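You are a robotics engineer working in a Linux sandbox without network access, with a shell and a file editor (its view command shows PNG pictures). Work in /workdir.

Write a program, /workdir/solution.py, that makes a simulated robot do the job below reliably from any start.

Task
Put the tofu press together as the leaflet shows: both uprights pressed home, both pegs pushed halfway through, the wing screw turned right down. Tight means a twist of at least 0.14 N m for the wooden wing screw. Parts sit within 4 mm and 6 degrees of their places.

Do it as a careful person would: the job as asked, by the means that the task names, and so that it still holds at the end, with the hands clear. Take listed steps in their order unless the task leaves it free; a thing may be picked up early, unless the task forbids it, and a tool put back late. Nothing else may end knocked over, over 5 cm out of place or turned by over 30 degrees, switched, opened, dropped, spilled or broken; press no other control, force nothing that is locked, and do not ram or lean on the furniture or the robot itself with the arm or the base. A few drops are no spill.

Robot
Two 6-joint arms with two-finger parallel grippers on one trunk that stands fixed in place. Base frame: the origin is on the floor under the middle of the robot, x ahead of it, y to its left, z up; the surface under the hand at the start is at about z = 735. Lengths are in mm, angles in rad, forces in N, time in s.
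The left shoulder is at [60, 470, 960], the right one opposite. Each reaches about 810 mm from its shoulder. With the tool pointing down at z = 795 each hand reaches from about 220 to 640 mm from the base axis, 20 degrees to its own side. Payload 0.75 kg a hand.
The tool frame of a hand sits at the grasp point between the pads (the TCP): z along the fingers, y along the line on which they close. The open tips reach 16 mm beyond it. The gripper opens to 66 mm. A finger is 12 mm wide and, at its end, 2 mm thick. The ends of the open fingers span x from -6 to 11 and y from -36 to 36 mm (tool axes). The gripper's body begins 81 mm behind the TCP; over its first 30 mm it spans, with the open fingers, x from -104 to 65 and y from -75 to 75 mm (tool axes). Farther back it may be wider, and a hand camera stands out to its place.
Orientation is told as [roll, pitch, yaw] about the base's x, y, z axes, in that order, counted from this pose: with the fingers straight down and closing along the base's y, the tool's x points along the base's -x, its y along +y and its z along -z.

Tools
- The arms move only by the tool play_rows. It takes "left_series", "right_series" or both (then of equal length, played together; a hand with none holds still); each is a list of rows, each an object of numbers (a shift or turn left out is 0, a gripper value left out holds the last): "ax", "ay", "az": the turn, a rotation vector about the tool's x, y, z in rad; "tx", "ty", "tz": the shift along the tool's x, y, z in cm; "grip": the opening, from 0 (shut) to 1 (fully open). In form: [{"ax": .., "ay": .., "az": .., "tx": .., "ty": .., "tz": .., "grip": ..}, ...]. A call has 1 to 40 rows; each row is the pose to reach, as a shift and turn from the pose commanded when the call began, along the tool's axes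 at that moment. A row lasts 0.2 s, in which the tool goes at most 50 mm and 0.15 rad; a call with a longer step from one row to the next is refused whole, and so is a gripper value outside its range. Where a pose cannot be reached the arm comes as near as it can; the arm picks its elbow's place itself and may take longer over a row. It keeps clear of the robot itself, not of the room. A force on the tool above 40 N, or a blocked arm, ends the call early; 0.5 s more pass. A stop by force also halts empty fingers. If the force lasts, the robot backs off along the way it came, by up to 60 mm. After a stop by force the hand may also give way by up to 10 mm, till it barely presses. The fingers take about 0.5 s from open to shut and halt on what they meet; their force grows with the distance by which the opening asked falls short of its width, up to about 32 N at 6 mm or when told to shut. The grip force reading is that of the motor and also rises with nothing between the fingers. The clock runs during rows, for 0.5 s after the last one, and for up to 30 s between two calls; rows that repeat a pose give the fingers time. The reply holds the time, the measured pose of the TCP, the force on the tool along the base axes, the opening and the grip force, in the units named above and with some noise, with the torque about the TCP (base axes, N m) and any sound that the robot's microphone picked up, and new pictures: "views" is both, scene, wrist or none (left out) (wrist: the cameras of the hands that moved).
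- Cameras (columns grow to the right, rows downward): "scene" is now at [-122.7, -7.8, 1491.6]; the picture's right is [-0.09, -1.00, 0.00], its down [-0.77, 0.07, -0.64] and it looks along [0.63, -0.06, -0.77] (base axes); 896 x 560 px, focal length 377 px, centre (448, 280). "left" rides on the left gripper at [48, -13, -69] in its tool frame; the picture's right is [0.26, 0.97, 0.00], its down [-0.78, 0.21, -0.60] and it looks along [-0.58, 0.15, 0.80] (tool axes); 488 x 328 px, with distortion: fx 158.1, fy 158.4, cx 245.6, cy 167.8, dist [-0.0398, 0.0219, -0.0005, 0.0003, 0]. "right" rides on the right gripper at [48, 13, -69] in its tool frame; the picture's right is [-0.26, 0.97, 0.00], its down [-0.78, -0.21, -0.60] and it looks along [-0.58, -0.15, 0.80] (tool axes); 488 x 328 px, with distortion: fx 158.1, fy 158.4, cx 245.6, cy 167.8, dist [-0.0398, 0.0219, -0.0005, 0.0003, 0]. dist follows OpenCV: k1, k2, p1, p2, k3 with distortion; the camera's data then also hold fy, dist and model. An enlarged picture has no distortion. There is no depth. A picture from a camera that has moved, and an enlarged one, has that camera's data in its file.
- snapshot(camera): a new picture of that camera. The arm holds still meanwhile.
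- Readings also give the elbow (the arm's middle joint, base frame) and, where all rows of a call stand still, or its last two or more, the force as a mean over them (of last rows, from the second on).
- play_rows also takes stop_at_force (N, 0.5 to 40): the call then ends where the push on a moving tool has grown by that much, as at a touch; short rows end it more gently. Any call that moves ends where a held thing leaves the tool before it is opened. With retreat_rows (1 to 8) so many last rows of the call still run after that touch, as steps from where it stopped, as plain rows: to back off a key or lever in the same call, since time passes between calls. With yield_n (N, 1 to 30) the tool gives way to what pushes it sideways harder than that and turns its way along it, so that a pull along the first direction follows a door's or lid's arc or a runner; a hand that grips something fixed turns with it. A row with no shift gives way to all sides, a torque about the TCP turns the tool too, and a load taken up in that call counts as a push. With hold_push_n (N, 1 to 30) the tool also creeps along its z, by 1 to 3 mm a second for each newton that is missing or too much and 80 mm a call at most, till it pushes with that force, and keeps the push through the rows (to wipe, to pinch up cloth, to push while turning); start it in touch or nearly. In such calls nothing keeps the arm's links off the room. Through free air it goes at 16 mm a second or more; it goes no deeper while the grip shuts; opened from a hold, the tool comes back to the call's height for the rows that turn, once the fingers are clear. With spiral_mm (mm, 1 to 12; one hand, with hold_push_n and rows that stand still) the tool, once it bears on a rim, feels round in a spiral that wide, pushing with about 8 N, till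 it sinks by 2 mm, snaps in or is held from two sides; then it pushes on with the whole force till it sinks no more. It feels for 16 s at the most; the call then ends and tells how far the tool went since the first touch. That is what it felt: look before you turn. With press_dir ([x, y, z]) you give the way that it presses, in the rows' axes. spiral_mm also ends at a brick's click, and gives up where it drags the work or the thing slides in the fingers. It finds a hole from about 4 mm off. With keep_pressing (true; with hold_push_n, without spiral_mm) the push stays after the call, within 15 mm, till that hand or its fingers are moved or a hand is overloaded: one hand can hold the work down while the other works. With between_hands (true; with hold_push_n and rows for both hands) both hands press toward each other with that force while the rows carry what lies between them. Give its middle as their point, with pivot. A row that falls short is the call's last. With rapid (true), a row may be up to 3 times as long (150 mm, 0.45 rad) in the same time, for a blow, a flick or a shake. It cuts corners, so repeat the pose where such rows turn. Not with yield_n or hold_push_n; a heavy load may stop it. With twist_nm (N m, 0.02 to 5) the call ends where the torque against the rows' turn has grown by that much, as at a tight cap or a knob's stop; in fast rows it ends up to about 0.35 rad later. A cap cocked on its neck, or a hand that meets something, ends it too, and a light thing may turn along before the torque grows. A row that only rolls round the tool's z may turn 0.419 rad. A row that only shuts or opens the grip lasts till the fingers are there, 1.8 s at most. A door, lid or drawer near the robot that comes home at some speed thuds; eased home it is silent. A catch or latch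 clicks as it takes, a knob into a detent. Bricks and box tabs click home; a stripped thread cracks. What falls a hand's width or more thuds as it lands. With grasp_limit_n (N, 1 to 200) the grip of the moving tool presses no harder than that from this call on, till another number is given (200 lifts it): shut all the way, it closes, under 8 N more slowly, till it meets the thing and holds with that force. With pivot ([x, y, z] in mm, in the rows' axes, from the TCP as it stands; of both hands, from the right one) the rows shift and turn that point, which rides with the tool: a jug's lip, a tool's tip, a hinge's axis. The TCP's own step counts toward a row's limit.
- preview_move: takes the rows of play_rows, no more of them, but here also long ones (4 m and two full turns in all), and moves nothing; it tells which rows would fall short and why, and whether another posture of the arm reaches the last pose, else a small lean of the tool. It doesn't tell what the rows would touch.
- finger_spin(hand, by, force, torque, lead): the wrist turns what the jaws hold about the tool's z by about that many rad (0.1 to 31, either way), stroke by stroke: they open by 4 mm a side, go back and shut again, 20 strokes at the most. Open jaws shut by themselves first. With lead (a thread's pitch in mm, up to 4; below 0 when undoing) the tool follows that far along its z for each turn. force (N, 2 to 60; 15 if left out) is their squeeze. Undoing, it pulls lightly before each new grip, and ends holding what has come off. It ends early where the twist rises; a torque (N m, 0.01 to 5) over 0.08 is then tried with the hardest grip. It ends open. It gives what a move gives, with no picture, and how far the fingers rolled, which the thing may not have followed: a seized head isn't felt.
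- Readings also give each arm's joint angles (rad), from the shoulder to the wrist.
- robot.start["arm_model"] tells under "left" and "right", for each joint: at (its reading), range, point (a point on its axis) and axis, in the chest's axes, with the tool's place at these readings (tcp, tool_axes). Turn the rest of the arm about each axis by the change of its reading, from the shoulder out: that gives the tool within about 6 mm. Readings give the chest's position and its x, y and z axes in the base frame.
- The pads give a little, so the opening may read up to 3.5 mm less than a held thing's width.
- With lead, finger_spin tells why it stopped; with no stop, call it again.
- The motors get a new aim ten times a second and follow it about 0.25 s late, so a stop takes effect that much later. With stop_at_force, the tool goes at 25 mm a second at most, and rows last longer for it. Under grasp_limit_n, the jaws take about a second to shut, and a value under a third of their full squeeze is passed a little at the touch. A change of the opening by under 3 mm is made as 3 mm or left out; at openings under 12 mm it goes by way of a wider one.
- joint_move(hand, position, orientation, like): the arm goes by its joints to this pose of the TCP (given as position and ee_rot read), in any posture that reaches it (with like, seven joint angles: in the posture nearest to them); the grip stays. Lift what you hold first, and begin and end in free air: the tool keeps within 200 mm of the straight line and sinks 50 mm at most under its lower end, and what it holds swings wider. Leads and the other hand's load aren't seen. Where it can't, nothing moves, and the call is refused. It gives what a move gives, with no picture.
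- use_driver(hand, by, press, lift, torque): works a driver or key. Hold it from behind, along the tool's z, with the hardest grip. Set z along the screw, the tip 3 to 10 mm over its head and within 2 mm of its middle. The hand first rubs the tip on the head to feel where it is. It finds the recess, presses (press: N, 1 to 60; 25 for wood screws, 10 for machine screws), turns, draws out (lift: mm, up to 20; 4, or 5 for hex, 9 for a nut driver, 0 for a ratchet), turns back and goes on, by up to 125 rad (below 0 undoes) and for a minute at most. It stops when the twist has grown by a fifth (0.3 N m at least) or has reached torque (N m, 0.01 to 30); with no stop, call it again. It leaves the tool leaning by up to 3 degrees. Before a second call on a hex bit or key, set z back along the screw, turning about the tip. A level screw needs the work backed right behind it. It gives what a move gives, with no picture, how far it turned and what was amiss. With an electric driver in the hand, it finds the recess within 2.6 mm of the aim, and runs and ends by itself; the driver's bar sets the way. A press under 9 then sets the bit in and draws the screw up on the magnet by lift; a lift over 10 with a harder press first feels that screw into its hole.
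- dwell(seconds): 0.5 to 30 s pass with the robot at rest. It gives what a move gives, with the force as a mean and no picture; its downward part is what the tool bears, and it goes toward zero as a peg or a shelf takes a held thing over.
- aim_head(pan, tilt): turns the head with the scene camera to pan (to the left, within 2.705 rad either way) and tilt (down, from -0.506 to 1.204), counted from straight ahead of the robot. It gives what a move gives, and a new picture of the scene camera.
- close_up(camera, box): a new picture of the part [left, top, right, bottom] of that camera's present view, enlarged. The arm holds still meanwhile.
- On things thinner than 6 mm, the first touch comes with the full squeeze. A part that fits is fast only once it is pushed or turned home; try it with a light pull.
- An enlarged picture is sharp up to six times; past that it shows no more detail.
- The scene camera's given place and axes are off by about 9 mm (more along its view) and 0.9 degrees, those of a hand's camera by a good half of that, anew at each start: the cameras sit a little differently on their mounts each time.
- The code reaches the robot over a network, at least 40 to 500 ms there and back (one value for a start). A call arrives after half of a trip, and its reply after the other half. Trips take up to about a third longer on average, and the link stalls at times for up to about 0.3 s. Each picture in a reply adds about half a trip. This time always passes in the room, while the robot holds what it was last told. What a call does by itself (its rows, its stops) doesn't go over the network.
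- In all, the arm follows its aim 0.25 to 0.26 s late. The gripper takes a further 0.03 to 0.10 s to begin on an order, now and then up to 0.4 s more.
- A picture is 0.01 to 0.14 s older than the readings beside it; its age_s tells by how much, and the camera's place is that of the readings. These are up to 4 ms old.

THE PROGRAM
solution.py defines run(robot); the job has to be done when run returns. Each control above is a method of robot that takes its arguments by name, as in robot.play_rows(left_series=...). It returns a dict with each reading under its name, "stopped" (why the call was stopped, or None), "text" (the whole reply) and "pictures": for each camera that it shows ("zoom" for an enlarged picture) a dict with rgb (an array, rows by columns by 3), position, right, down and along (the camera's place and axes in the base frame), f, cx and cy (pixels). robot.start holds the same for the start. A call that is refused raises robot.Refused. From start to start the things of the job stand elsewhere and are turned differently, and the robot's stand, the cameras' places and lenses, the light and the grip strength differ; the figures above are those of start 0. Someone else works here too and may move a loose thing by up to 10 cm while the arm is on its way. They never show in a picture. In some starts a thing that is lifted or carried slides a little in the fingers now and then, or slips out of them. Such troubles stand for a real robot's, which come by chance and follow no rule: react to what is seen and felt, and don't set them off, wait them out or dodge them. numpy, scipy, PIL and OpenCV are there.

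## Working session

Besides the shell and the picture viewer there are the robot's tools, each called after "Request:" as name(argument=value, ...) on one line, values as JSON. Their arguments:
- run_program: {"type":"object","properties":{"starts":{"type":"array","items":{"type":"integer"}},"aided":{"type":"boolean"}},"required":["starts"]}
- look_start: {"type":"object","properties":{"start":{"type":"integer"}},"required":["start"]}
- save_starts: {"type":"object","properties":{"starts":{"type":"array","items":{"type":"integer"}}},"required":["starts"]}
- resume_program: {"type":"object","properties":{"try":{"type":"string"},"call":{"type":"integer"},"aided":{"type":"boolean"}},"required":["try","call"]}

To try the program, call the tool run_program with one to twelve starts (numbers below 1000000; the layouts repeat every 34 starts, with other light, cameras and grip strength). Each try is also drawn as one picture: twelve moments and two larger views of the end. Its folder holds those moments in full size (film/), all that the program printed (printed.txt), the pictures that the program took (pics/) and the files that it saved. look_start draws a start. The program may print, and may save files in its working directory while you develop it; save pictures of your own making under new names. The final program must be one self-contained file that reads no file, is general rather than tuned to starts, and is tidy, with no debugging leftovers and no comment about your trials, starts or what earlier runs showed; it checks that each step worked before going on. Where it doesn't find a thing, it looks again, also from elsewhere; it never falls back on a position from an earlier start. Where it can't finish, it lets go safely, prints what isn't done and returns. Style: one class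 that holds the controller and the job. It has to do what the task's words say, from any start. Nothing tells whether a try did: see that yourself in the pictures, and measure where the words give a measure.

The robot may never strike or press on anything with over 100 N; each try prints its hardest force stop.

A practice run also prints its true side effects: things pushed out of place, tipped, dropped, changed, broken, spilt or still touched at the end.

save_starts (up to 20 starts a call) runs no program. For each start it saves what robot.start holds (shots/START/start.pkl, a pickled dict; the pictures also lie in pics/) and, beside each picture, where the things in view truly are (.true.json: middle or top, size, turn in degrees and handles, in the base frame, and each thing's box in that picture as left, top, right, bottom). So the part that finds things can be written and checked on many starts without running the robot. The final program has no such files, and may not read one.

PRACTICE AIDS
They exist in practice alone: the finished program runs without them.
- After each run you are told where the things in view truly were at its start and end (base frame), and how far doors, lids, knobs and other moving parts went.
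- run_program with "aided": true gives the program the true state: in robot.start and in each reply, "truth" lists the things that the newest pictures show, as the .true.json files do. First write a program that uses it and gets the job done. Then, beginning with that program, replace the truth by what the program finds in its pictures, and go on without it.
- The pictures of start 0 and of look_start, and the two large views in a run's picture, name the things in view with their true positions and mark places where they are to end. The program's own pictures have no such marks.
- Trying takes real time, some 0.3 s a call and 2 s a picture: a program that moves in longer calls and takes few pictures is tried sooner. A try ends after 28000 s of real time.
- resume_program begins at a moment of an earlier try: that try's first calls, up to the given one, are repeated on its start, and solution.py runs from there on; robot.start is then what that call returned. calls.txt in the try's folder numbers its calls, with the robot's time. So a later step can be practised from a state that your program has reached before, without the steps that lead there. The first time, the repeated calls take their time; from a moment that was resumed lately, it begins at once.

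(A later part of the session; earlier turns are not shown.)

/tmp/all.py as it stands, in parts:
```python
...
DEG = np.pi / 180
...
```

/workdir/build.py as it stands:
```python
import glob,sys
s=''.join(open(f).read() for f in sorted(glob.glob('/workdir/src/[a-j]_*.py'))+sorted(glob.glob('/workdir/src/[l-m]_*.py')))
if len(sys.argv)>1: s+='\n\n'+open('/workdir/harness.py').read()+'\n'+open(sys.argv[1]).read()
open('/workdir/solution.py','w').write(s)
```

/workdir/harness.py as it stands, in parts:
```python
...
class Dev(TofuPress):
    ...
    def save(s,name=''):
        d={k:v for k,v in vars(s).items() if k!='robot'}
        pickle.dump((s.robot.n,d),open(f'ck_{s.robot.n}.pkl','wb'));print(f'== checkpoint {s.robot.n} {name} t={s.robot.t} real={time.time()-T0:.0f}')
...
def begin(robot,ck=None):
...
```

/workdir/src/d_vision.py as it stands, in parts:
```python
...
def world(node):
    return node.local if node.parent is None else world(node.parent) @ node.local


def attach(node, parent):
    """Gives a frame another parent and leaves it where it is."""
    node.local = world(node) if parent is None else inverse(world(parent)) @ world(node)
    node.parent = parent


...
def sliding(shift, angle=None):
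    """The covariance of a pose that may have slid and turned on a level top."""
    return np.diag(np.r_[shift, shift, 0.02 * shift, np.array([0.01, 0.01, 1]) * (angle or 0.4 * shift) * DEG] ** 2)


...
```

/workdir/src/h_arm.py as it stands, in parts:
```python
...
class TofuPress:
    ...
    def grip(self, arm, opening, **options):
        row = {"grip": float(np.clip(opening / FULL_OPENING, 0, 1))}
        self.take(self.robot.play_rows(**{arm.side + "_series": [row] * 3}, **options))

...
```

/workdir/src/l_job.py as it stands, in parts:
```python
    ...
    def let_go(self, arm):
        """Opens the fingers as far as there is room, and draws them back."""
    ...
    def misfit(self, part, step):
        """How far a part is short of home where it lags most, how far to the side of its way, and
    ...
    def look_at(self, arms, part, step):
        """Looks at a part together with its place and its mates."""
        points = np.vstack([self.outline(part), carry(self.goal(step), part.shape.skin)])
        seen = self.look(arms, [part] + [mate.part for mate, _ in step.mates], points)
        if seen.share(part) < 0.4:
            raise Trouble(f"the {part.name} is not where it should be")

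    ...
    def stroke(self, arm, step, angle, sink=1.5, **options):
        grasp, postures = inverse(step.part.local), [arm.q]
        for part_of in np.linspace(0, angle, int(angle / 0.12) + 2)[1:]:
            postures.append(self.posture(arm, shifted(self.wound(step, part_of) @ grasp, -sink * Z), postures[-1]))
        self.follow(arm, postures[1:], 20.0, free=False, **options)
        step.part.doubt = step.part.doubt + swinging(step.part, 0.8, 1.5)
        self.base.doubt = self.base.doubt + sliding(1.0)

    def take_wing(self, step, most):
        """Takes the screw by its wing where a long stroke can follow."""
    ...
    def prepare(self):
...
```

```bash
cd /workdir; cat src/l_*.py harness.py x3.py x4.py
```

```text
    # ------------------------------------------------------------ taking and passing

    def outline(self, part, near=None, reach=70.0):
        """A part's skin in the base frame, or what of it lies within reach of a point."""
        points = carry(world(part), part.shape.skin)
        if near is None:
            return points
        distances = np.linalg.norm(points - near, axis=1)
        return points[distances < max(reach, distances.min() + 10)]

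    def close_on(self, arm, part, index, lean=np.eye(4), giver=None, looks=2):
        """Brings the hand to a grasp by sight and shuts it."""
        kind, arms = part.kind, [arm] + [giver] * bool(giver)
        grasp = kind.grasps[index] @ lean
        opening = kind.openings[index] + 30 * length(turn_of(lean[:3, :3]))
        if abs(opening - arm.opening) > 3:
            self.grip(arm, opening)
        self.travel(arm, self.posture(arm, backed(world(part) @ grasp, 45 if looks > 1 else 32)))
        for back, leeway in ((22, 14), (0, 5))[-looks:]:
            pad = carry(world(part) @ grasp, PAD)
            seen = self.look(arms, [part] * (not giver), self.outline(part, pad, 100))
            if seen.share(part) < 0.45 or length(carry(world(part) @ grasp, PAD) - pad) > leeway:
                raise Trouble(f"the {kind.name} is not where it was")
            self.settle(arm, backed(world(part) @ grasp, back), 2.0 if back else 1.0, tries=2 if back else 4)
        lying = inverse(arm.tool.local) @ world(part)
        self.grip(arm, 0)
        if abs(arm.opening - kind.widths[index] + 1.5) > 4.5:
            self.grip(arm, kind.openings[index])
            raise Trouble(f"the fingers missed the {kind.name}")
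        meant = pose(-PAD) @ inverse(kind.grasps[index])
        off = gap(np.eye(4), pose(-PAD) @ lying @ inverse(meant)) * [1, 0, 1, 0, 1, 0]
        part.local, part.parent = pose(PAD) @ nudge(np.eye(4), off) @ meant, arm.tool
        part.width, arm.held = kind.widths[index], part
        part.doubt = swinging(part, 1.2, 2.5)

    def let_go(self, arm):
        """Opens the fingers as far as there is room, and draws them back."""
        part, arm.held = arm.held, None
        if part.parent is arm.tool:
            attach(part, self.base if part.step else None)
            part.doubt = np.linalg.inv(spread(1.5, 1.5))
        way = np.array([backed(arm.tool.local, d) for d in (0, 12, 25)])
        openings = np.minimum(arm.opening + 1 + np.array([RELEASE, 10, 14, 20]), FULL_OPENING)
        solids = self.obstacles(arm, [part])
        rooms = np.array([hand_room(way, opening, solids, 3.0).min() for opening in openings])
        self.play(arm, [arm.q - self.lag(arm, arm.q, np.zeros(6))], 20)
        self.grip(arm, openings[np.argmax(rooms + 0.02 * openings)])
        self.slide(arm, way[1], 4.0, free=False)
        self.slide(arm, backed(way[0], 45), 10.0)

    def pick(self, part, plan):
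        arm = plan.arm
        self.close_on(arm, part, plan.index, plan.lean)
        self.slide(arm, shifted(arm.tool.local, 32 * Z))
        if self.look([arm], [], self.outline(part)).share(part) < 0.4:
            raise Trouble(f"the {part.name} does not sit in the fingers as it should")

    def pass_on(self, giver, part, step):
        taker, meeting = self.other(giver), self.plan_meeting(giver, part, step)
        self.travel(giver, self.posture(giver, meeting.place @ inverse(part.local)))
        self.close_on(taker, part, meeting.index, giver=giver)
        self.let_go(giver)
        self.park(giver)
        return taker

    def fetch(self, step):
        """Gets a part for this step into a hand that can set it in."""
        arm = next((arm for arm in self.arms if arm.held), None)
        if arm is None:
            options = [(self.plan_pick(part, step), part) for part in self.parts
                       if part.kind is step.kind and not part.step]
            plan, part = min(options, key=lambda option: option[0].cost)
            if not np.isfinite(plan.cost):
                raise Trouble(f"there is no way to take the {step.kind.name}")
            arm = plan.arm
            self.park(self.other(arm))
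            self.pick(part, plan)
            if not plan.direct:
                arm = self.pass_on(arm, part, step)
        for _ in range(2):
            if np.isfinite(self.plan_put(arm, step).cost):
                return arm
            arm = self.pass_on(arm, arm.held, step)
        return arm

    # ------------------------------------------------------------ setting in

    def plan_put(self, arm, step):
        part = arm.held
        costs = self.put_costs(arm, part, step, inverse(part.local)[None], np.array([part.width]), 1.5)[0]
        twin, last = np.unravel_index(costs.argmin(), costs.shape)
        return Record(cost=costs.min(), twin=part.kind.twins[twin], last=step.lasts[last])

    def way_in(self, step):
        return self.base.local[:3, :3] @ step.way

    def misfit(self, part, step):
        """How far a part is short of home where it lags most, how far to the side of its way, and
        by what angle askew."""
        here, way = world(part), self.way_in(step)
        off = min((gap(here, self.goal(step) @ twin) for twin in part.kind.twins), key=lambda s: length(s[3:]))
        if len(part.kind.twins) > 2:
            off[3:] -= here[:3, 2] * (here[:3, 2] @ off[3:])
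        lags = np.cross(off[3:], self.leading(part, step) @ here[:3, :3].T) @ way
        return Record(out=off[:3] @ way, lag=off[:3] @ way + lags.max(), askew=length(off[3:]),
                      aside=length(off[:3] - way * (off[:3] @ way)))

    def leading(self, part, step):
        """The points of a part that go in first."""
        ahead = part.shape.skin @ (step.home[:3, :3].T @ step.way)
        return part.shape.skin[ahead > ahead.max() - 2]

    def tool_for(self, part, step, out, aside=np.zeros(3)):
        """The tool pose at which a held part is so many mm short of home."""
        return shifted(self.goal(step, out), aside) @ inverse(step.home) @ part.home @ inverse(part.local)

    def look_at(self, arms, part, step):
        """Looks at a part together with its place and its mates."""
        points = np.vstack([self.outline(part), carry(self.goal(step), part.shape.skin)])
        seen = self.look(arms, [part] + [mate.part for mate, _ in step.mates], points)
        if seen.share(part) < 0.4:
            raise Trouble(f"the {part.name} is not where it should be")

    def line_up(self, arm, part, step, out, aside=np.zeros(3), tries=7):
        """Holds a part over its place, with its leading end well aligned."""
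        points = carry(part.local, self.leading(part, step))
        self.settle(arm, self.tool_for(part, step, out, aside), step.play, points, self.way_in(step), tries, 6.0)

    def feed(self, arm, part, step, last, aside):
        """Leads a part on by short, light steps till it is there or goes no farther."""
        stalls, out = 0, self.misfit(part, step).out
        while out > last + 0.6 and stalls < (4 if out > last + 1.8 else 1):
            ahead = max([gate for gate in step.gates if gate - 3 < out] + [last])
            stride = np.clip(out - ahead - 2, 3.5, 9.0) + 0.8 * stalls
            self.slide(arm, self.tool_for(part, step, max(out - stride, last - 2.5), aside), 4.0, free=False)
            before, out = out, self.misfit(part, step).out
            stalls = stalls + 1 if before - out < 0.6 else 0
        part.doubt = part.doubt + swinging(part, 0.8, 1.2)
        self.base.doubt = self.base.doubt + sliding(0.8)
        for mate, _ in step.mates:
            mate.part.doubt = mate.part.doubt + np.linalg.inv(spread(0.3, 0.5))

    def put(self, arm, step):
        """Sets the held part in, as far as it goes without force, and looks after each gate. Where it
        has caught, it is lifted a little and tried again slightly to one side."""
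        part, plan = arm.held, self.plan_put(arm, step)
        if not np.isfinite(plan.cost):
            raise Trouble(f"the {part.name} cannot be set in as it is held")
        part.home = step.home @ plan.twin
        self.travel(arm, self.posture(arm, self.tool_for(part, step, step.entry + 22)))
        part.doubt = part.doubt + swinging(part, 1.0, 1.5)
        self.look_at([arm], part, step)
        self.line_up(arm, part, step, step.entry + 7, tries=2)
        self.look_at([arm], part, step)
        way, misses, aside = self.way_in(step), 0, np.zeros(3)
        self.line_up(arm, part, step, step.entry + 3)
        stages = [gate - 7 for gate in step.gates if gate - 7 > plan.last + 4] + [plan.last]
        while stages:
            self.feed(arm, part, step, stages[0], aside)
            self.look_at([arm], part, step)
            lag = self.misfit(part, step).lag
            gate = min([gate for gate in step.gates if gate > lag - 8], default=step.entry)
            if lag < stages[0] + 3.2 or lag < step.gates[-1] - 8:
                stages.pop(0)
                continue
            misses += 1
            if misses > 8:
                raise Trouble(f"the {part.name} does not go in")
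            aside = 0.55 * np.sqrt(misses - 1) * turn(2.4 * misses * way) @ np.cross(way, Y)
            self.slide(arm, shifted(arm.tool.local, -(gate + 4 - self.misfit(part, step).out) * way), 5.0)
            self.line_up(arm, part, step, gate + 3, aside)
        part.step, step.part = step, part

    def press(self, arm, step, point, most):
        """Pushes down on an upright, harder and harder till it snaps home or the fingers slide."""
        start = arm.tool.local.copy()
        for force in range(8, most + 1, 3):
            if step.snapped or self.heard("snap") or start[2, 3] - arm.tool.local[2, 3] > 6:
                break
            self.bear(arm, shifted(start, -1.0 * Z), point, -force * Z)
        step.snapped = step.snapped or self.heard("snap")
        self.base.doubt = self.base.doubt + sliding(1.0)

    def reach_for(self, part, step, line, way, lean_cost):
        """Brings shut fingertips to the start of a line; gives the arm and its pose for any point."""
        arm, tool_at = self.plan_touch(part, line, way, lean_cost)
        self.park(self.other(arm))
        self.withdraw(arm)
        self.grip(arm, 0)
        self.travel(arm, self.posture(arm, backed(tool_at(line[0]), 15)))
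        self.look_at([arm], part, step)
        return arm, tool_at

    def push_through(self, step):
        """Takes a peg anew by its free end and leads it on till it stands out equally on both sides."""
        part, kind = step.part, step.kind
        at = world(part) @ kind.grasps
        there = pose(self.misfit(part, step).out * self.way_in(step)) @ at
        tools = np.stack([at, backed(at, 18), backed(at, 40), there, backed(there, 30)], 1)
        solids = self.obstacles(without=[part])
        costs = np.array([self.run_costs(arm, tools, kind.openings[:, None], solids) for arm in self.arms])
        if not np.isfinite(costs.min()):
            raise Trouble(f"the {step.name} is out of reach")
        side, index = np.unravel_index(costs.argmin(), costs.shape)
        arm = self.arms[side]
        self.park(self.other(arm))
        self.close_on(arm, part, index)
        self.settle(arm, shifted(arm.tool.local, self.goal(step, 1.0)[:3, 3] - world(part)[:3, 3]), 1.0, tries=3, pace=4.0)
        self.let_go(arm)
        return arm

    # ------------------------------------------------------------ the wing screw

    PITCH = 5.0

    def wound(self, step, angle):
        """The screw's pose once it has been turned in by a further angle."""
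        here = world(step.part)
        heading = np.arctan2(here[1, 0], here[0, 0]) - angle
        return pose(self.goal(step, self.misfit(step.part, step).out - self.PITCH * angle / (2 * np.pi))[:3, 3],
                    turn(heading * Z))

    def plan_stroke(self, step, arm, grasps, openings, most):
        """Which of these grasps turns the screw farthest with ease, and how far."""
        angles = np.linspace(0, most, int(most / 0.17) + 2)
        tools = np.array([self.wound(step, angle) for angle in angles]) @ grasps[:, None]
        runs = np.stack([tools[:, 1:], tools[:, :-1], backed(tools[:, 1:], 30), backed(tools[:, :-1], 40)], 2)
        costs = self.run_costs(arm, runs, openings[:, None, None], self.obstacles(without=[step.part]))
        merits = 4 * angles[1:] - np.maximum.accumulate(costs, 1)
        index, k = np.unravel_index(merits.argmax(), merits.shape)
        return Record(arm=arm, index=index, angle=angles[k + 1], merit=merits.max())

    def stroke(self, arm, step, angle, sink=1.5, **options):
        grasp, postures = inverse(step.part.local), [arm.q]
        for part_of in np.linspace(0, angle, int(angle / 0.12) + 2)[1:]:
            postures.append(self.posture(arm, shifted(self.wound(step, part_of) @ grasp, -sink * Z), postures[-1]))
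        self.follow(arm, postures[1:], 20.0, free=False, **options)
        step.part.doubt = step.part.doubt + swinging(step.part, 0.8, 1.5)
        self.base.doubt = self.base.doubt + sliding(1.0)

    def take_wing(self, step, most):
        """Takes the screw by its wing where a long stroke can follow."""
        part, kind = step.part, step.kind
        pads = carry_all(kind.grasps, PAD[None])[:, 0]
        wings = np.nonzero((pads[:, 2] > 20) & (np.abs(pads[:, 1]) < 1) & (kind.grasps[:, 2, 2] < -0.1))[0]
        plans = [self.plan_stroke(step, arm, kind.grasps[wings], kind.openings[wings], most) for arm in self.arms]
        plan = max(plans, key=lambda p: p.merit + 3 * (length(p.arm.tool.local[:3, 3] - world(part)[:3, 3]) < 120))
        if not np.isfinite(plan.merit):
            raise Trouble("the wing screw is out of reach")
        arm, index = plan.arm, wings[plan.index]
        self.park(self.other(arm))
        self.close_on(arm, part, index, looks=1)
        return plan

    def heard(self, sound):
        return any(sound in line for line in self.sounds)

    def withdraw(self, arm):
        """Draws a hand out of whatever it is near, by the way with the most room."""
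        solids = self.obstacles(arm)
        ways = [-arm.tool.local[:3, 2], Z, unit(Z - arm.tool.local[:3, 2]), -X]
        lines = [np.array([self.posture(arm, shifted(arm.tool.local, d * way), arm.q) for d in (0, 8, 16, 28, 45)])
                 for way in ways]
        rooms = [self.room_along(arm, line, solids)[0] for line in lines]
        if rooms[0][0] < 20:
            self.follow(arm, lines[int(np.argmax([np.minimum(room, 3).sum() + 0.02 * room[-1] for room in rooms]))][1:], 8.0)

    def prepare(self):
        for arm in self.arms:
            self.sync(arm, self.rest_pose(arm))
        self.find_parts(self.find_kit())
        self.lay_out_steps()
        for arm in self.arms:
            self.calibrate(arm)
            self.park(arm)
import pickle,os,time,sys,traceback
np.set_printoptions(precision=2,suppress=True,linewidth=200)
_d=open('/workdir/dev.py').read();exec(_d[_d.index('def draw'):])
U=np.array([1,1,1,57.3,57.3,57.3])
class Counted:
    def __init__(s,r,n=0): s.r=r;s.n=n;s.start=r.start;s.Refused=r.Refused;s.t=0
    def __getattr__(s,k):
        f=getattr(s.r,k)
        def g(**a):
            o=f(**a);s.n+=1;s.t=o.get('time_s',s.t);s.last=o
            if o.get('stopped'): print('   STOPPED',s.n,k,o['stopped'])
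            return o
        return g
class Dev(TofuPress):
    quiet=False
    def look(s,arms,parts,points,**k):
        nodes=[a.tool for a in arms]+[p for p in parts if not any(a.held is p for a in arms)]+[a.held for a in arms if a.held];b0=s.base.local.copy();t0=time.time();before=[n.local.copy() for n in nodes]
        r=super().look(arms,parts,points,**k)
        th=[s.base,s.board]+[p for p in s.parts if p.step or any(p is n for n in nodes)]
        os.makedirs('looks',exist_ok=True)
        tile([draw(v,th,s.blockers(),560/v.size[1]) for v in r.views],len(r.views),f'looks/{s.robot.n:04d}.jpg')
        sz=lambda g:f'{length(g[:3]):.1f}mm/{length(g[3:])/DEG:.1f}'
        print(f'  look {s.robot.n} base {r.share(s.base):.2f} {sz(gap(b0,s.base.local))}',*[f"| {n.name or 'tool'} {sz(gap(b,n.local))}"+(f' {r.share(n):.2f}' if n.name else '') for n,b in zip(nodes,before)],f'({time.time()-t0:.1f}s)')
        return r
    def follow(s,arm,postures,*a,**k):
        q0=arm.q.copy();b=arm.bias.copy();r=super().follow(arm,postures,*a,**k)
        s.log.append((arm.side,q0,np.array(postures),arm.q.copy(),arm.aim.copy(),b,a,k));return r
    def take(s,reply):
        r=super().take(reply)
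        if hasattr(s,'log2'): s.log2.append([(a.q.copy(),a.aim.copy(),a.force,a.torque) for a in s.arms])
        t=reply.get('text','')
        for l in t.split('\n'):
            if any(w in l.lower() for w in('sound','click','thud','crack','heard','microphone')): print('   SOUND',s.robot.n if hasattr(s.robot,'n') else 0,l)
        return r
    def slide(s,arm,target,pace=8.0,free=True):
        super().slide(arm,target,pace,free)
        if getattr(s,'cur',None) and arm.held and hasattr(arm.held,'home') and not free:
            m=s.misfit(arm.held,s.cur);s.trace.append(f'{m.out:.1f}/{m.aside:.1f}')
    def feed(s,arm,part,step,*a,**k):
        s.cur=step;m=s.misfit(part,step);s.trace=[f'{m.out:.1f}/{m.aside:.1f}']
        try: return super().feed(arm,part,step,*a,**k)
        finally: s.cur=None;print('  feed',s.robot.n,*s.trace,'F',arm.force)
    def plan_pick(s,part,step):
        t=time.time();o=super().plan_pick(part,step);k=part.kind;g=k.grasps[o.index]
        print(f'  plan {part.name} {o.arm.side} cost {o.cost:.1f} direct {o.direct} w{k.widths[o.index]} pad {carry(g,PAD)} tilt {np.arccos(-(world(part)@g)[2,2])/DEG:.0f} ({time.time()-t:.1f}s)');return o
    def plan_meeting(s,giver,part,step):
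        t=time.time();o=super().plan_meeting(giver,part,step);k=part.kind;g=k.grasps[o.index]
        print(f'  meet cost {o.cost:.1f} w{k.widths[o.index]} pad {carry(g,PAD)} at {o.place[:3,3]} ({time.time()-t:.1f}s)');return o
    def rep(s,step):
        m=s.misfit(step.part,step);print(f'  {step.name}: out {m.out:.1f} lag {m.lag:.1f} aside {m.aside:.1f} askew {m.askew/DEG:.1f} at {world(step.part)[:3,3]}')
    def save(s,name=''):
        d={k:v for k,v in vars(s).items() if k!='robot'}
        pickle.dump((s.robot.n,d),open(f'ck_{s.robot.n}.pkl','wb'));print(f'== checkpoint {s.robot.n} {name} t={s.robot.t} real={time.time()-T0:.0f}')
    def show(s,name,views,things=None):
        tile([draw(v,things or [s.base,s.board]+s.parts,s.blockers()) for v in views],2,name+'.jpg')
def begin(robot,ck=None):
    global T0;T0=time.time()
    if ck is None:
        c=Dev(Counted(robot));c.log=[];return c
    n,d=pickle.load(open('/workdir/runs/'+ck,'rb'));c=Dev.__new__(Dev);vars(c).update(d);c.robot=Counted(robot,n)
    c.sounds=[];fresh=kinds_of_part()
    for k,v in vars(c.kinds).items(): vars(v).update(vars(getattr(fresh,k)))
    for p in c.parts: p.shape=p.kind.shape
    c.base.shape=base_shape();c.board.shape=board_shape()
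    old=c.steps;c.steps=[];c.lay_out_steps()
    for a,b in zip(old,c.steps):
        b.part=a.part
        b.snapped=getattr(a,'snapped',False)
        if a.part: a.part.step=b;a.part.home=pose(b.home[:3,3],a.part.home[:3,:3])
    return c
def run(robot):
    c=begin(robot,'017_start18/ck_617.pkl');c.log2=[]
    c.push_through(c.steps[10]);c.rep(c.steps[10]);c.save('peg')
    for st in c.steps[11:]:
        print('##',st.name);c.sounds=[]
        try: arm=c.fetch(st)
        except Trouble as t:
            print(t)
            for a in c.arms: c.withdraw(a)
            arm=c.fetch(st)
        c.save('fetched');c.put(arm,st);c.rep(st);c.save('put')
def run(robot):
    c=begin(robot,'020_start18/ck_847.pkl');st=c.steps[11];part=st.part;c.log2=[]
    def rep(arm):
        w=world(part);b=c.base.local;m=c.misfit(part,st);print(f'   {c.robot.n} out {m.out:.1f} heading {np.arctan2(w[1,0],w[0,0])/DEG:.1f} base',b[:2,3],f'{np.arctan2(b[1,0],b[0,0])/DEG:.1f} beam {world(c.steps[8].part)[2,3]:.1f}',arm.force,arm.torque,f'tz {arm.torque@arm.tool.local[:3,2]:.2f} gap {arm.opening}')
    def see(arm):
        c.base.doubt=c.base.doubt+sliding(1.5,4);c.look_at([arm],part,st);rep(arm)
    for k in range(6):
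        p=c.take_wing(st,1.6);arm=p.arm;print(k,arm.side,f'w{part.width} angle {p.angle/DEG:.0f} tilt {np.arccos(-arm.tool.local[2,2])/DEG:.0f}');rep(arm);c.save()
        try: c.stroke(arm,st,p.angle,twist_nm=0.25)
        except Trouble as t: print(t);rep(arm);see(arm);break
        rep(arm);see(arm)
        if abs(c.base.local[1,0])>.03: break
        c.let_go(arm)
    c.let_go(arm);p=c.take_wing(st,1.6);arm=p.arm;print(f'w{part.width}');rep(arm);c.save()
    for k in range(7):
        c.stroke(arm,st,5*DEG);rep(arm);see(arm)
    pickle.dump(c.log2,open('log2.pkl','wb'))
```

```bash
cd /workdir; cat > x5.py <<'E'
def run(robot):
    print('start',time.time())
    c=begin(robot);c.prepare();c.save('prepared')
    for p in c.parts[6:]: print(p.name,p.local[:3,3],f'{p.merit:.2f}')
    print('end',time.time(),time.process_time(),os.cpu_count())
E
python3 build.py x5.py
```

```text
(no output)
```

Request:
run_program(starts=[7,12,4,10])

```text
start 7: the program ran to its end; ended at 105 s after 34 calls; force stops 0; side effects: none; picture: runs/022_start7/film.png
truly, at the start (base frame, mm): long mould side middle [675.0, 270.0, 780.0], turned -90.0 degrees; short mould side middle [560.0, 270.0, 777.0], turned -90.0 degrees; locking peg middle [435.0, -230.0, 761.0], turned -90.0 degrees; long mould side middle [620.0, 270.0, 780.0], turned -90.0 degrees; short mould side middle [505.0, 270.0, 777.0], turned -90.0 degrees; locking peg middle [435.0, -285.0, 761.0], turned -90.0 degrees; pressing plate middle [564.0, -246.0, 766.0], turned 103.0 degrees; pressure block middle [504.0, -542.0, 757.0], turned 177.0 degrees; press beam middle [668.0, -335.0, 759.0], turned -90.0 degrees; press upright middle [419.0, 421.0, 760.0], turned 90.0 degrees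; press upright middle [374.0, 207.0, 760.0], turned 166.0 degrees; wooden wing screw middle [590.0, -386.0, 762.0], turned 90.0 degrees; tofu press board middle [540.0, -30.0, 753.0], turned -90.0 degrees; tofu press base middle [590.0, -30.0, 759.0], turned -90.0 degrees
truly, at the end (base frame, mm): long mould side middle [675.0, 270.0, 780.0], turned -90.0 degrees; short mould side middle [560.0, 270.0, 777.0], turned -90.0 degrees; locking peg middle [435.0, -230.0, 761.0], turned -90.0 degrees; long mould side middle [620.0, 270.0, 780.0], turned -90.0 degrees; short mould side middle [505.0, 270.0, 777.0], turned -90.0 degrees; locking peg middle [435.0, -285.0, 761.0], turned -90.0 degrees; pressing plate middle [564.0, -246.0, 766.0], turned 103.0 degrees; pressure block middle [504.0, -542.0, 757.0], turned 177.0 degrees; press beam middle [668.0, -335.0, 759.0], turned -90.0 degrees; press upright middle [419.0, 421.0, 760.0], turned 90.0 degrees; press upright middle [374.0, 207.0, 760.0], turned 166.0 degrees; wooden wing screw middle [590.0, -386.0, 762.0], turned 90.0 degrees; nine-dot tile middle [298.0, 660.0, 740.0], turned 0.0 degrees; seven-dot tile middle [328.0, 660.0, 740.0], turned 0.0 degrees; eight-dot tile middle [267.0, 660.0, 740.0], turned 0.0 degrees; six-dot tile middle [358.0, 660.0, 740.0], turned -1.0 degrees
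start 1798373281.2414033
  look 17 base 0.82 0.3mm/0.0 | tool 16.3mm/3.3 (1.8s)
  look 19 base 0.87 0.1mm/0.0 | tool 1.2mm/0.2 (1.2s)
  look 21 base 0.85 0.1mm/0.0 | tool 0.9mm/0.5 (0.8s)
  look 28 base 0.78 0.1mm/0.0 | tool 20.1mm/7.6 (1.7s)
  look 30 base 0.87 0.2mm/0.0 | tool 4.1mm/0.6 (1.0s)
  look 32 base 0.89 0.1mm/0.0 | tool 1.4mm/0.4 (0.9s)
== checkpoint 34 prepared t=105.0 real=141
beam [ 646.61 -345.22  758.89] 0.71
plate [ 543.15 -254.98  766.24] 0.66
upright [405.36 414.31 759.64] 0.92
upright [357.91 200.24 759.52] 0.91
block [ 480.59 -551.04  756.06] 0.94
wing screw [ 566.7  -395.22  762.2 ] 0.75
end 1798373422.4514928 47.125445496 2

start 12: the program ran to its end; ended at 105 s after 38 calls; force stops 0; side effects: none; picture: runs/022_start12/film.png
truly, at the start (base frame, mm): long mould side middle [675.0, 320.0, 780.0], turned -90.0 degrees; short mould side middle [560.0, 320.0, 777.0], turned -90.0 degrees; locking peg middle [435.0, -180.0, 761.0], turned -90.0 degrees; long mould side middle [620.0, 320.0, 780.0], turned -90.0 degrees; short mould side middle [505.0, 320.0, 777.0], turned -90.0 degrees; locking peg middle [435.0, -235.0, 761.0], turned -90.0 degrees; pressing plate middle [555.0, -225.0, 766.0], turned -90.0 degrees; pressure block middle [383.0, -385.0, 775.0], turned 150.0 degrees; press beam middle [675.0, -379.0, 759.0], turned -100.0 degrees; press upright middle [423.0, 456.0, 760.0], turned 94.0 degrees; press upright middle [445.0, 322.0, 818.0], turned -81.0 degrees; wooden wing screw middle [459.0, -303.0, 762.0], turned -75.0 degrees; tofu press board middle [540.0, 20.0, 753.0], turned -90.0 degrees; tofu press base middle [590.0, 20.0, 759.0], turned -90.0 degrees
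truly, at the end (base frame, mm): long mould side middle [675.0, 320.0, 780.0], turned -90.0 degrees; short mould side middle [560.0, 320.0, 777.0], turned -90.0 degrees; locking peg middle [435.0, -180.0, 761.0], turned -90.0 degrees; long mould side middle [620.0, 320.0, 780.0], turned -90.0 degrees; short mould side middle [505.0, 320.0, 777.0], turned -90.0 degrees; locking peg middle [435.0, -235.0, 761.0], turned -90.0 degrees; pressing plate middle [555.0, -225.0, 766.0], turned -90.0 degrees; pressure block middle [383.0, -385.0, 775.0], turned 150.0 degrees; press beam middle [675.0, -379.0, 759.0], turned -100.0 degrees; press upright middle [423.0, 456.0, 760.0], turned 94.0 degrees; press upright middle [445.0, 322.0, 818.0], turned -81.0 degrees; wooden wing screw middle [459.0, -303.0, 762.0], turned -75.0 degrees; nine-dot tile middle [298.0, 710.0, 740.0], turned 0.0 degrees; seven-dot tile middle [328.0, 710.0, 740.0], turned 0.0 degrees; eight-dot tile middle [267.0, 710.0, 740.0], turned 0.0 degrees; six-dot tile middle [358.0, 710.0, 740.0], turned -1.0 degrees
start 1798373277.121527
  look 21 base 0.86 0.2mm/0.0 | tool 6.6mm/1.9 (1.8s)
  look 23 base 0.88 0.1mm/0.0 | tool 1.5mm/0.2 (1.0s)
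  look 25 base 0.88 0.1mm/0.0 | tool 1.1mm/0.6 (0.9s)
  look 32 base 0.82 0.1mm/0.0 | tool 7.4mm/2.2 (1.8s)
  look 34 base 0.88 0.0mm/0.0 | tool 2.2mm/0.3 (0.8s)
  look 36 base 0.87 0.0mm/0.0 | tool 1.6mm/0.8 (0.9s)
== checkpoint 38 prepared t=105.4 real=150
beam [ 681.44 -368.03  759.37] 0.79
plate [ 558.57 -216.09  766.42] 0.93
upright [415.63 463.13 759.75] 0.89
upright [425.07 319.71 829.6 ] 0.54
block [ 389.82 -379.29  774.36] 0.85
wing screw [ 464.56 -295.19  762.01] 0.74
end 1798373427.1896753 48.96418385 2

start 4: the program ran to its end; ended at 97 s after 34 calls; force stops 0; side effects: none; picture: runs/022_start4/film.png
truly, at the start (base frame, mm): long mould side middle [575.0, 270.0, 780.0], turned -90.0 degrees; short mould side middle [460.0, 270.0, 777.0], turned -90.0 degrees; locking peg middle [335.0, -230.0, 761.0], turned -90.0 degrees; long mould side middle [520.0, 270.0, 780.0], turned -90.0 degrees; short mould side middle [405.0, 270.0, 777.0], turned -90.0 degrees; locking peg middle [335.0, -285.0, 761.0], turned -90.0 degrees; pressing plate middle [483.0, -299.0, 766.0], turned 89.0 degrees; pressure block middle [443.0, -531.0, 757.0], turned -2.0 degrees; press beam middle [568.0, -335.0, 759.0], turned -90.0 degrees; press upright middle [288.0, 276.0, 760.0], turned -165.0 degrees; press upright middle [351.0, 270.0, 818.0], turned -134.0 degrees; wooden wing screw middle [274.0, -423.0, 762.0], turned -136.0 degrees; tofu press board middle [440.0, -30.0, 753.0], turned -90.0 degrees; tofu press base middle [490.0, -30.0, 759.0], turned -90.0 degrees; tea cloth middle [713.0, 405.0, 754.0], its own corners [[748.0, 460.0, 736.0], [735.0, 341.0, 736.0], [699.0, 419.0, 776.0], [701.0, 517.0, 736.0]], 24% lying open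; tofu press leaflet middle [736.0, -28.0, 868.0], turned -93.0 degrees
truly, at the end (base frame, mm): long mould side middle [575.0, 270.0, 780.0], turned -90.0 degrees; short mould side middle [460.0, 270.0, 777.0], turned -90.0 degrees; locking peg middle [335.0, -230.0, 761.0], turned -90.0 degrees; long mould side middle [520.0, 270.0, 780.0], turned -90.0 degrees; short mould side middle [405.0, 270.0, 777.0], turned -90.0 degrees; locking peg middle [335.0, -285.0, 761.0], turned -90.0 degrees; pressing plate middle [483.0, -299.0, 766.0], turned 89.0 degrees; pressure block middle [443.0, -531.0, 757.0], turned -2.0 degrees; press beam middle [568.0, -335.0, 759.0], turned -90.0 degrees; press upright middle [288.0, 276.0, 760.0], turned -165.0 degrees; press upright middle [351.0, 270.0, 818.0], turned -134.0 degrees; wooden wing screw middle [274.0, -423.0, 762.0], turned -136.0 degrees; five-dot tile middle [289.0, 660.0, 740.0], turned 0.0 degrees; one-bamboo tile middle [320.0, 660.0, 740.0], turned 0.0 degrees; six-dot tile middle [258.0, 660.0, 740.0], turned -1.0 degrees; four-dot tile middle [350.0, 660.0, 740.0], turned -1.0 degrees
start 1798373278.8764286
  look 17 base 0.87 0.1mm/0.1 | tool 11.2mm/1.9 (1.9s)
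  look 19 base 0.89 0.1mm/0.0 | tool 0.4mm/0.4 (0.8s)
  look 21 base 0.89 0.1mm/0.0 | tool 0.5mm/0.2 (0.9s)
  look 28 base 0.75 0.2mm/0.0 | tool 7.4mm/4.7 (1.8s)
  look 30 base 0.81 0.1mm/0.0 | tool 2.0mm/0.5 (0.8s)
  look 32 base 0.82 0.0mm/0.0 | tool 1.0mm/0.2 (0.9s)
== checkpoint 34 prepared t=97.4 real=140
beam [ 575.98 -339.35  758.71] 0.71
plate [ 490.44 -302.25  766.48] 0.90
upright [261.32 248.6  806.19] 0.46
upright [352.   261.38 828.75] 0.58
block [ 449.87 -534.26  755.88] 0.94
wing screw [ 279.71 -424.06  764.11] 0.67
end 1798373418.4092035 44.731574115 2

start 10: the program ran to its end; ended at 93 s after 34 calls; force stops 0; side effects: none; picture: runs/022_start10/film.png
truly, at the start (base frame, mm): long mould side middle [675.0, 220.0, 780.0], turned -90.0 degrees; short mould side middle [560.0, 220.0, 777.0], turned -90.0 degrees; locking peg middle [435.0, -280.0, 761.0], turned -90.0 degrees; long mould side middle [620.0, 220.0, 780.0], turned -90.0 degrees; short mould side middle [505.0, 220.0, 777.0], turned -90.0 degrees; locking peg middle [435.0, -335.0, 761.0], turned -90.0 degrees; pressing plate middle [415.0, -134.0, 766.0], turned 129.0 degrees; pressure block middle [569.0, -528.0, 775.0], turned 11.0 degrees; press beam middle [660.0, -371.0, 759.0], turned 82.0 degrees; press upright middle [479.0, 349.0, 760.0], turned 130.0 degrees; press upright middle [405.0, 246.0, 760.0], turned 61.0 degrees; wooden wing screw middle [405.0, -412.0, 762.0], turned -118.0 degrees; tofu press board middle [540.0, -80.0, 753.0], turned -90.0 degrees
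truly, at the end (base frame, mm): long mould side middle [675.0, 220.0, 780.0], turned -90.0 degrees; short mould side middle [560.0, 220.0, 777.0], turned -90.0 degrees; locking peg middle [435.0, -280.0, 761.0], turned -90.0 degrees; long mould side middle [620.0, 220.0, 780.0], turned -90.0 degrees; short mould side middle [505.0, 220.0, 777.0], turned -90.0 degrees; locking peg middle [435.0, -335.0, 761.0], turned -90.0 degrees; pressing plate middle [415.0, -134.0, 766.0], turned 129.0 degrees; pressure block middle [569.0, -528.0, 775.0], turned 11.0 degrees; press beam middle [660.0, -371.0, 759.0], turned 82.0 degrees; press upright middle [479.0, 349.0, 760.0], turned 130.0 degrees; press upright middle [405.0, 246.0, 760.0], turned 61.0 degrees; wooden wing screw middle [405.0, -412.0, 762.0], turned -118.0 degrees; nine-dot tile middle [298.0, 610.0, 740.0], turned 0.0 degrees; seven-dot tile middle [328.0, 610.0, 740.0], turned 0.0 degrees; eight-dot tile middle [267.0, 610.0, 740.0], turned 0.0 degrees; six-dot tile middle [358.0, 610.0, 740.0], turned -1.0 degrees
start 1798373282.4640374
  look 17 base 0.87 0.3mm/0.1 | tool 4.7mm/3.1 (2.0s)
  look 19 base 0.88 0.1mm/0.0 | tool 0.5mm/0.2 (0.8s)
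  look 21 base 0.88 0.0mm/0.0 | tool 0.4mm/0.2 (1.0s)
  look 28 base 0.86 0.1mm/0.0 | tool 8.9mm/1.4 (1.9s)
  look 30 base 0.89 0.1mm/0.0 | tool 0.9mm/0.4 (0.9s)
  look 32 base 0.89 0.1mm/0.0 | tool 0.2mm/0.3 (0.9s)
== checkpoint 34 prepared t=93.4 real=130
beam [ 667.38 -364.04  758.88] 0.81
plate [ 417.57 -131.34  766.37] 0.93
upright [467.98 349.73 766.53] 0.91
upright [401.07 248.42 760.15] 0.91
block [ 579.19 -522.76  774.37] 0.88
wing screw [ 413.29 -409.96  761.9 ] 0.72
end 1798373412.4935646 40.92889816 2
```

```bash
cd /workdir; ls runs | tail -5
```

```text
021_start18
022_start10
022_start12
022_start4
022_start7
```

```bash
cd /workdir; cat runs/021_start18/printed.txt | cut -c1-200; ls runs/021_start18; tail -25 runs/021_start18/calls.txt | cut -c1-150
```

```text
  look 851 base 0.92 0.1mm/0.0 | tool 0.3mm/0.2 | wing screw 0.9mm/1.1 0.83 (3.1s)
0 right w54.0 angle 83 tilt 41
   854 out 3.2 heading -109.1 base [489.63 -34.67] 0.1 beam 859.0 [9.9 7.2 0. ] [-0.28  0.17  0.16] tz -0.08 gap 52.9
== checkpoint 854  t=1732.2 real=32
   855 out 2.1 heading 169.6 base [489.63 -34.67] 0.1 beam 859.0 [ -9.1 -14.3   1.3] [-0.04 -0.21  0.24] tz -0.18 gap 52.9
  look 857 base 1.00 0.2mm/0.0 | tool 0.7mm/0.1 | beam 0.3mm/0.2 0.86 | wing screw 1.3mm/0.8 0.80 (4.4s)
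   857 out 2.6 heading 169.7 base [489.78 -34.61] 0.1 beam 858.8 [ -9.1 -14.3   1.3] [-0.04 -0.21  0.24] tz -0.18 gap 52.9
  look 865 base 0.94 0.1mm/0.0 | tool 0.3mm/0.1 | wing screw 1.2mm/1.4 0.85 (2.5s)
1 right w15.0 angle 92 tilt 40
   867 out 2.1 heading 170.1 base [489.83 -34.64] 0.0 beam 858.8 [-2.9 -3.3 -0.5] [ 0.12 -0.12 -0.11] tz 0.02 gap 12.9
== checkpoint 867  t=1762.6 real=95
   868 out 0.5 heading 79.0 base [489.83 -34.64] 0.0 beam 858.8 [ -9.6 -14.8   0.7] [ 0.14 -0.15  0.2 ] tz -0.05 gap 12.9
  look 870 base 1.00 0.1mm/0.0 | tool 0.6mm/0.1 | beam 0.3mm/0.0 0.84 | wing screw 2.0mm/2.0 0.72 (4.0s)
   870 out -1.2 heading 77.9 base [489.81 -34.53] 0.0 beam 858.7 [ -9.6 -14.8   0.7] [ 0.14 -0.15  0.2 ] tz -0.05 gap 12.9
  look 878 base 0.94 0.1mm/0.0 | tool 0.7mm/0.1 | wing screw 1.8mm/1.7 0.76 (3.0s)
2 right w54.0 angle 92 tilt 40
   883 out 0.3 heading 79.1 base [489.88 -34.62] 0.0 beam 858.7 [-4.4 -3.4  0.6] [ 0.14 -0.16 -0.17] tz 0.04 gap 52.9
== checkpoint 883  t=1801.0 real=157
   884 out -2.8 heading -12.0 base [489.88 -34.62] 0.0 beam 858.7 [-11.6 -17.5   2. ] [ 0.18 -0.15  0.28] tz -0.08 gap 53.1
  look 886 base 0.99 1.4mm/0.9 | tool 0.3mm/0.1 | beam 0.3mm/0.2 0.94 | wing screw 0.3mm/0.2 0.74 (4.7s)
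   886 out -3.1 heading -11.9 base [488.87 -33.7 ] -0.9 beam 858.8 [-11.6 -17.5   2. ] [ 0.18 -0.15  0.28] tz -0.08 gap 53.1
  look 894 base 0.87 0.1mm/0.0 | tool 0.4mm/0.2 | wing screw 1.4mm/0.8 0.51 (3.4s)
Traceback (most recent call last):
  File "solution.py", line 1910, in run
    p=c.take_wing(st,1.6);arm=p.arm;print(k,arm.side,f'w{part.width} angle {p.angle/DEG:.0f} tilt {np.arccos(-arm.tool.local[2,2])/DEG:.0f}');rep(arm);c.save()
  File "solution.py", line 1806, in take_wing
    self.close_on(arm, part, index, looks=1)
    ~~~~~~~~~~~~~^^^^^^^^^^^^^^^^^^^^^^^^^^^
  File "solution.py", line 1583, in close_on
    raise Trouble(f"the fingers missed the {kind.name}")
<run_path>.Trouble: the fingers missed the wing screw
calls.txt
ck_854.pkl
ck_867.pkl
ck_883.pkl
film
film.png
looks
pics
printed.txt
solution.py
876 1790.3 s play_rows
877 1790.5 s close_up
878 1790.8 s close_up
879 1794.2 s play_rows
880 1795.9 s play_rows
881 1797.7 s play_rows
882 1799.4 s play_rows
883 1801.0 s play_rows
884 1810.8 s play_rows
885 1811.0 s close_up
886 1811.3 s close_up
887 1813.8 s play_rows
888 1815.4 s play_rows
889 1817.5 s play_rows
890 1820.2 s play_rows
891 1821.8 s play_rows
892 1829.2 s play_rows
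893 1829.3 s close_up
894 1829.6 s close_up
895 1833.2 s play_rows
896 1835.0 s play_rows
897 1836.7 s play_rows
898 1838.4 s play_rows
899 1839.9 s play_rows
900 1841.5 s play_rows
```

View /workdir/m.png

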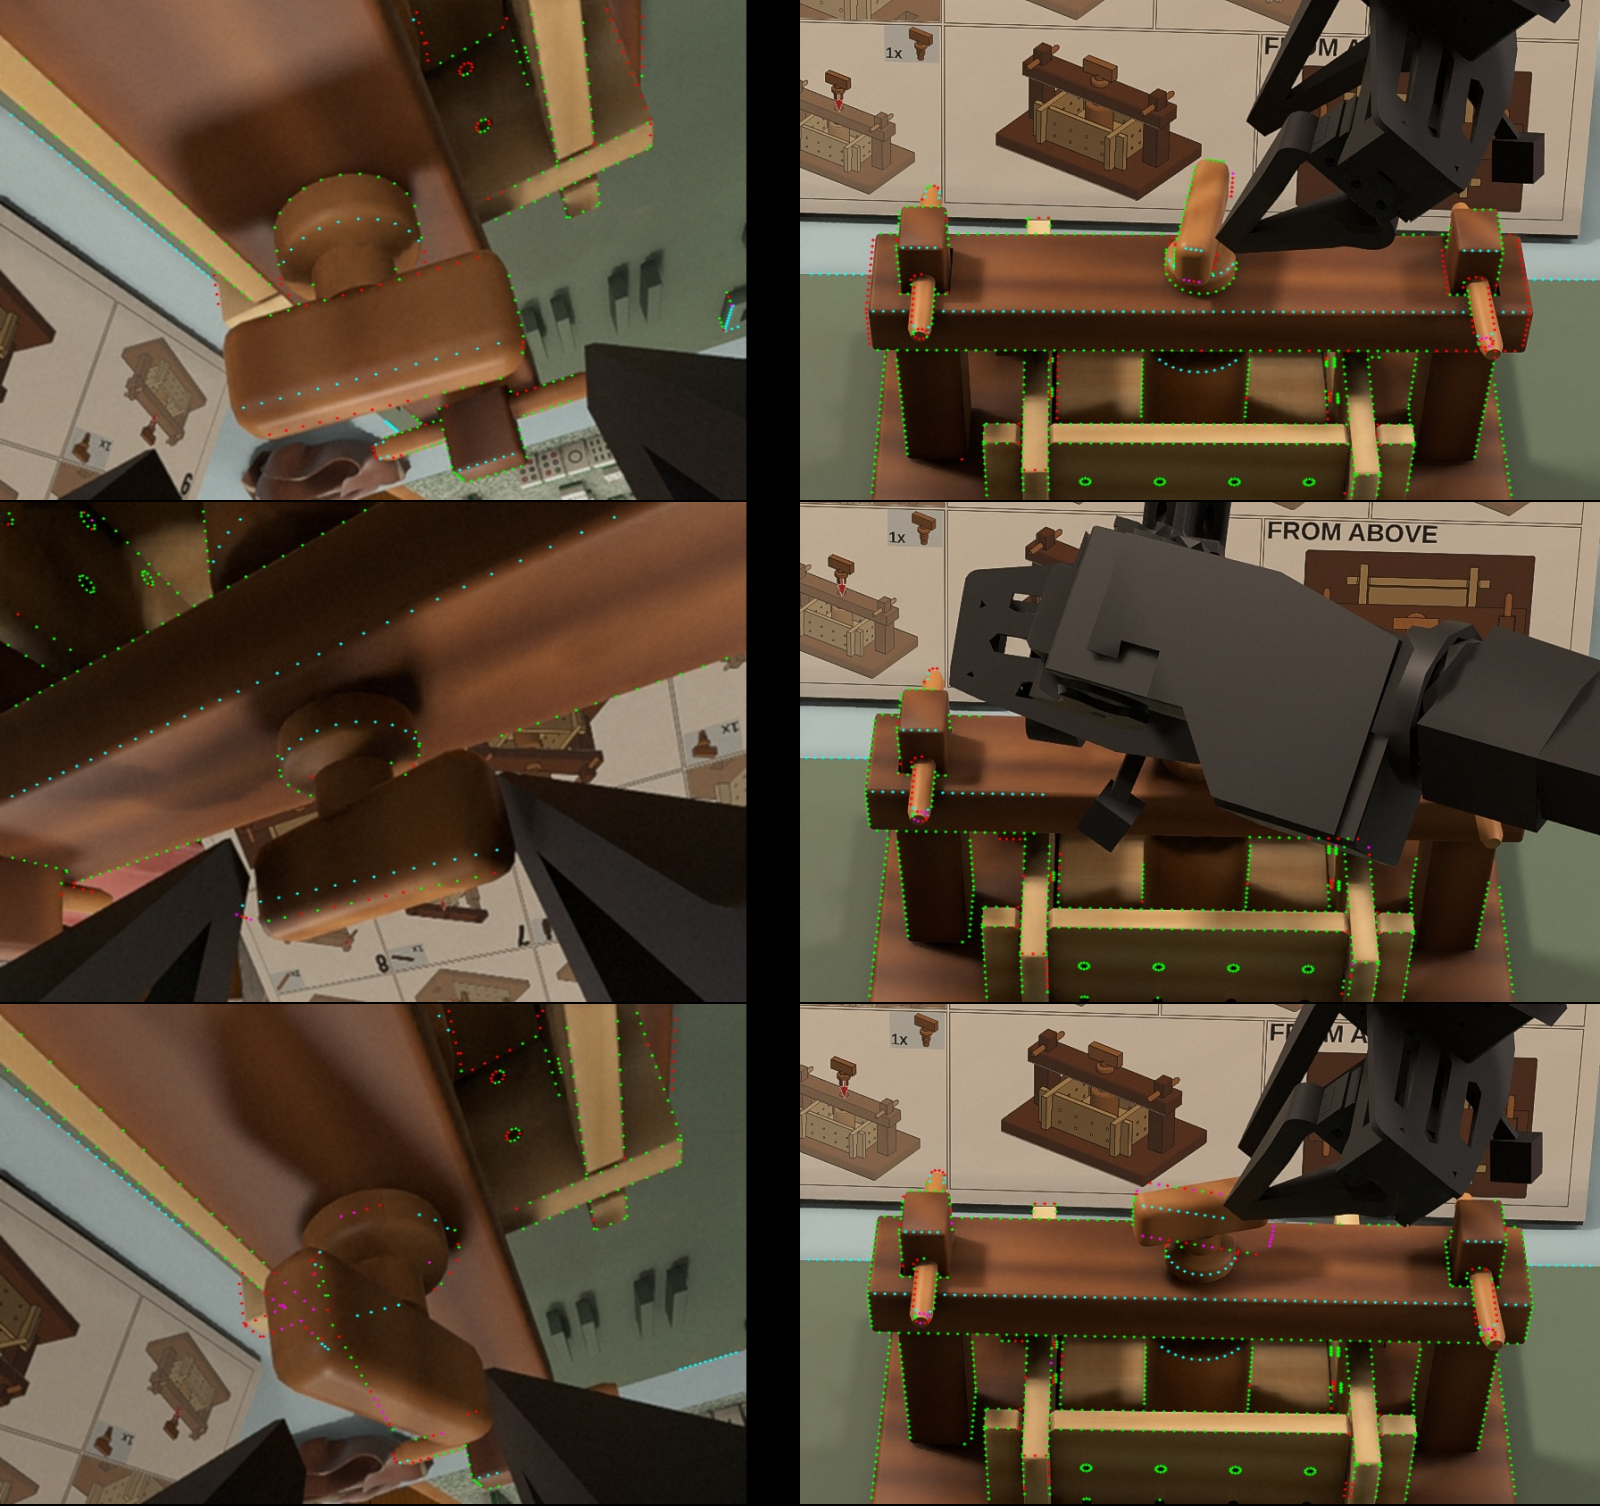

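```bash
cd /workdir; cat > x4.py <<'E'
def run(robot):
    c=begin(robot,'021_start18/ck_883.pkl');st=c.steps[11];part=st.part;c.log2=[];arm=c.arms[1]
    print({k:v for k,v in os.environ.items() if 'THREAD' in k},cv2.getNumThreads())
    def rep(arm):
        w=world(part);b=c.base.local;m=c.misfit(part,st);print(f'   {c.robot.n} t {c.robot.t} out {m.out:.1f} heading {np.arctan2(w[1,0],w[0,0])/DEG:.1f} base',b[:2,3],f'{np.arctan2(b[1,0],b[0,0])/DEG:.1f}',arm.force,arm.torque,f'gap {arm.opening}')
    def see(arm,s=4):
        a=np.r_[0,0,0,part.local[:3,2]];part.doubt=part.doubt+np.outer(a,a)*(s*DEG)**2
        c.base.doubt=c.base.doubt+sliding(1.5,3);c.look_at([arm],part,st);rep(arm)
    def go(a,**k):
        try: c.stroke(arm,st,a*DEG,sink=0,**k)
        except Trouble as t: print(t)
        rep(arm)
    go(50,twist_nm=0.05);go(10);go(10);go(10);go(10);see(arm)
    c.grip(arm,66);see(arm,20) if False else None
    arm.held=None;attach(part,c.base);see(arm,20);arm.held=part;c.let_go(arm);see(arm,20)
    p=c.take_wing(st,1.6);print(p.arm.side,part.width,p.angle/DEG);c.save();rep(arm)
    for k in range(8):
        go(10);see(arm)
        if abs(c.base.local[1,0])>.06: break
    c.let_go(arm);see(arm,30)
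    import resource;print(resource.getrusage(0).ru_maxrss/1000,'MB')
E
python3 build.py x4.py
```

```text
(no output)
```

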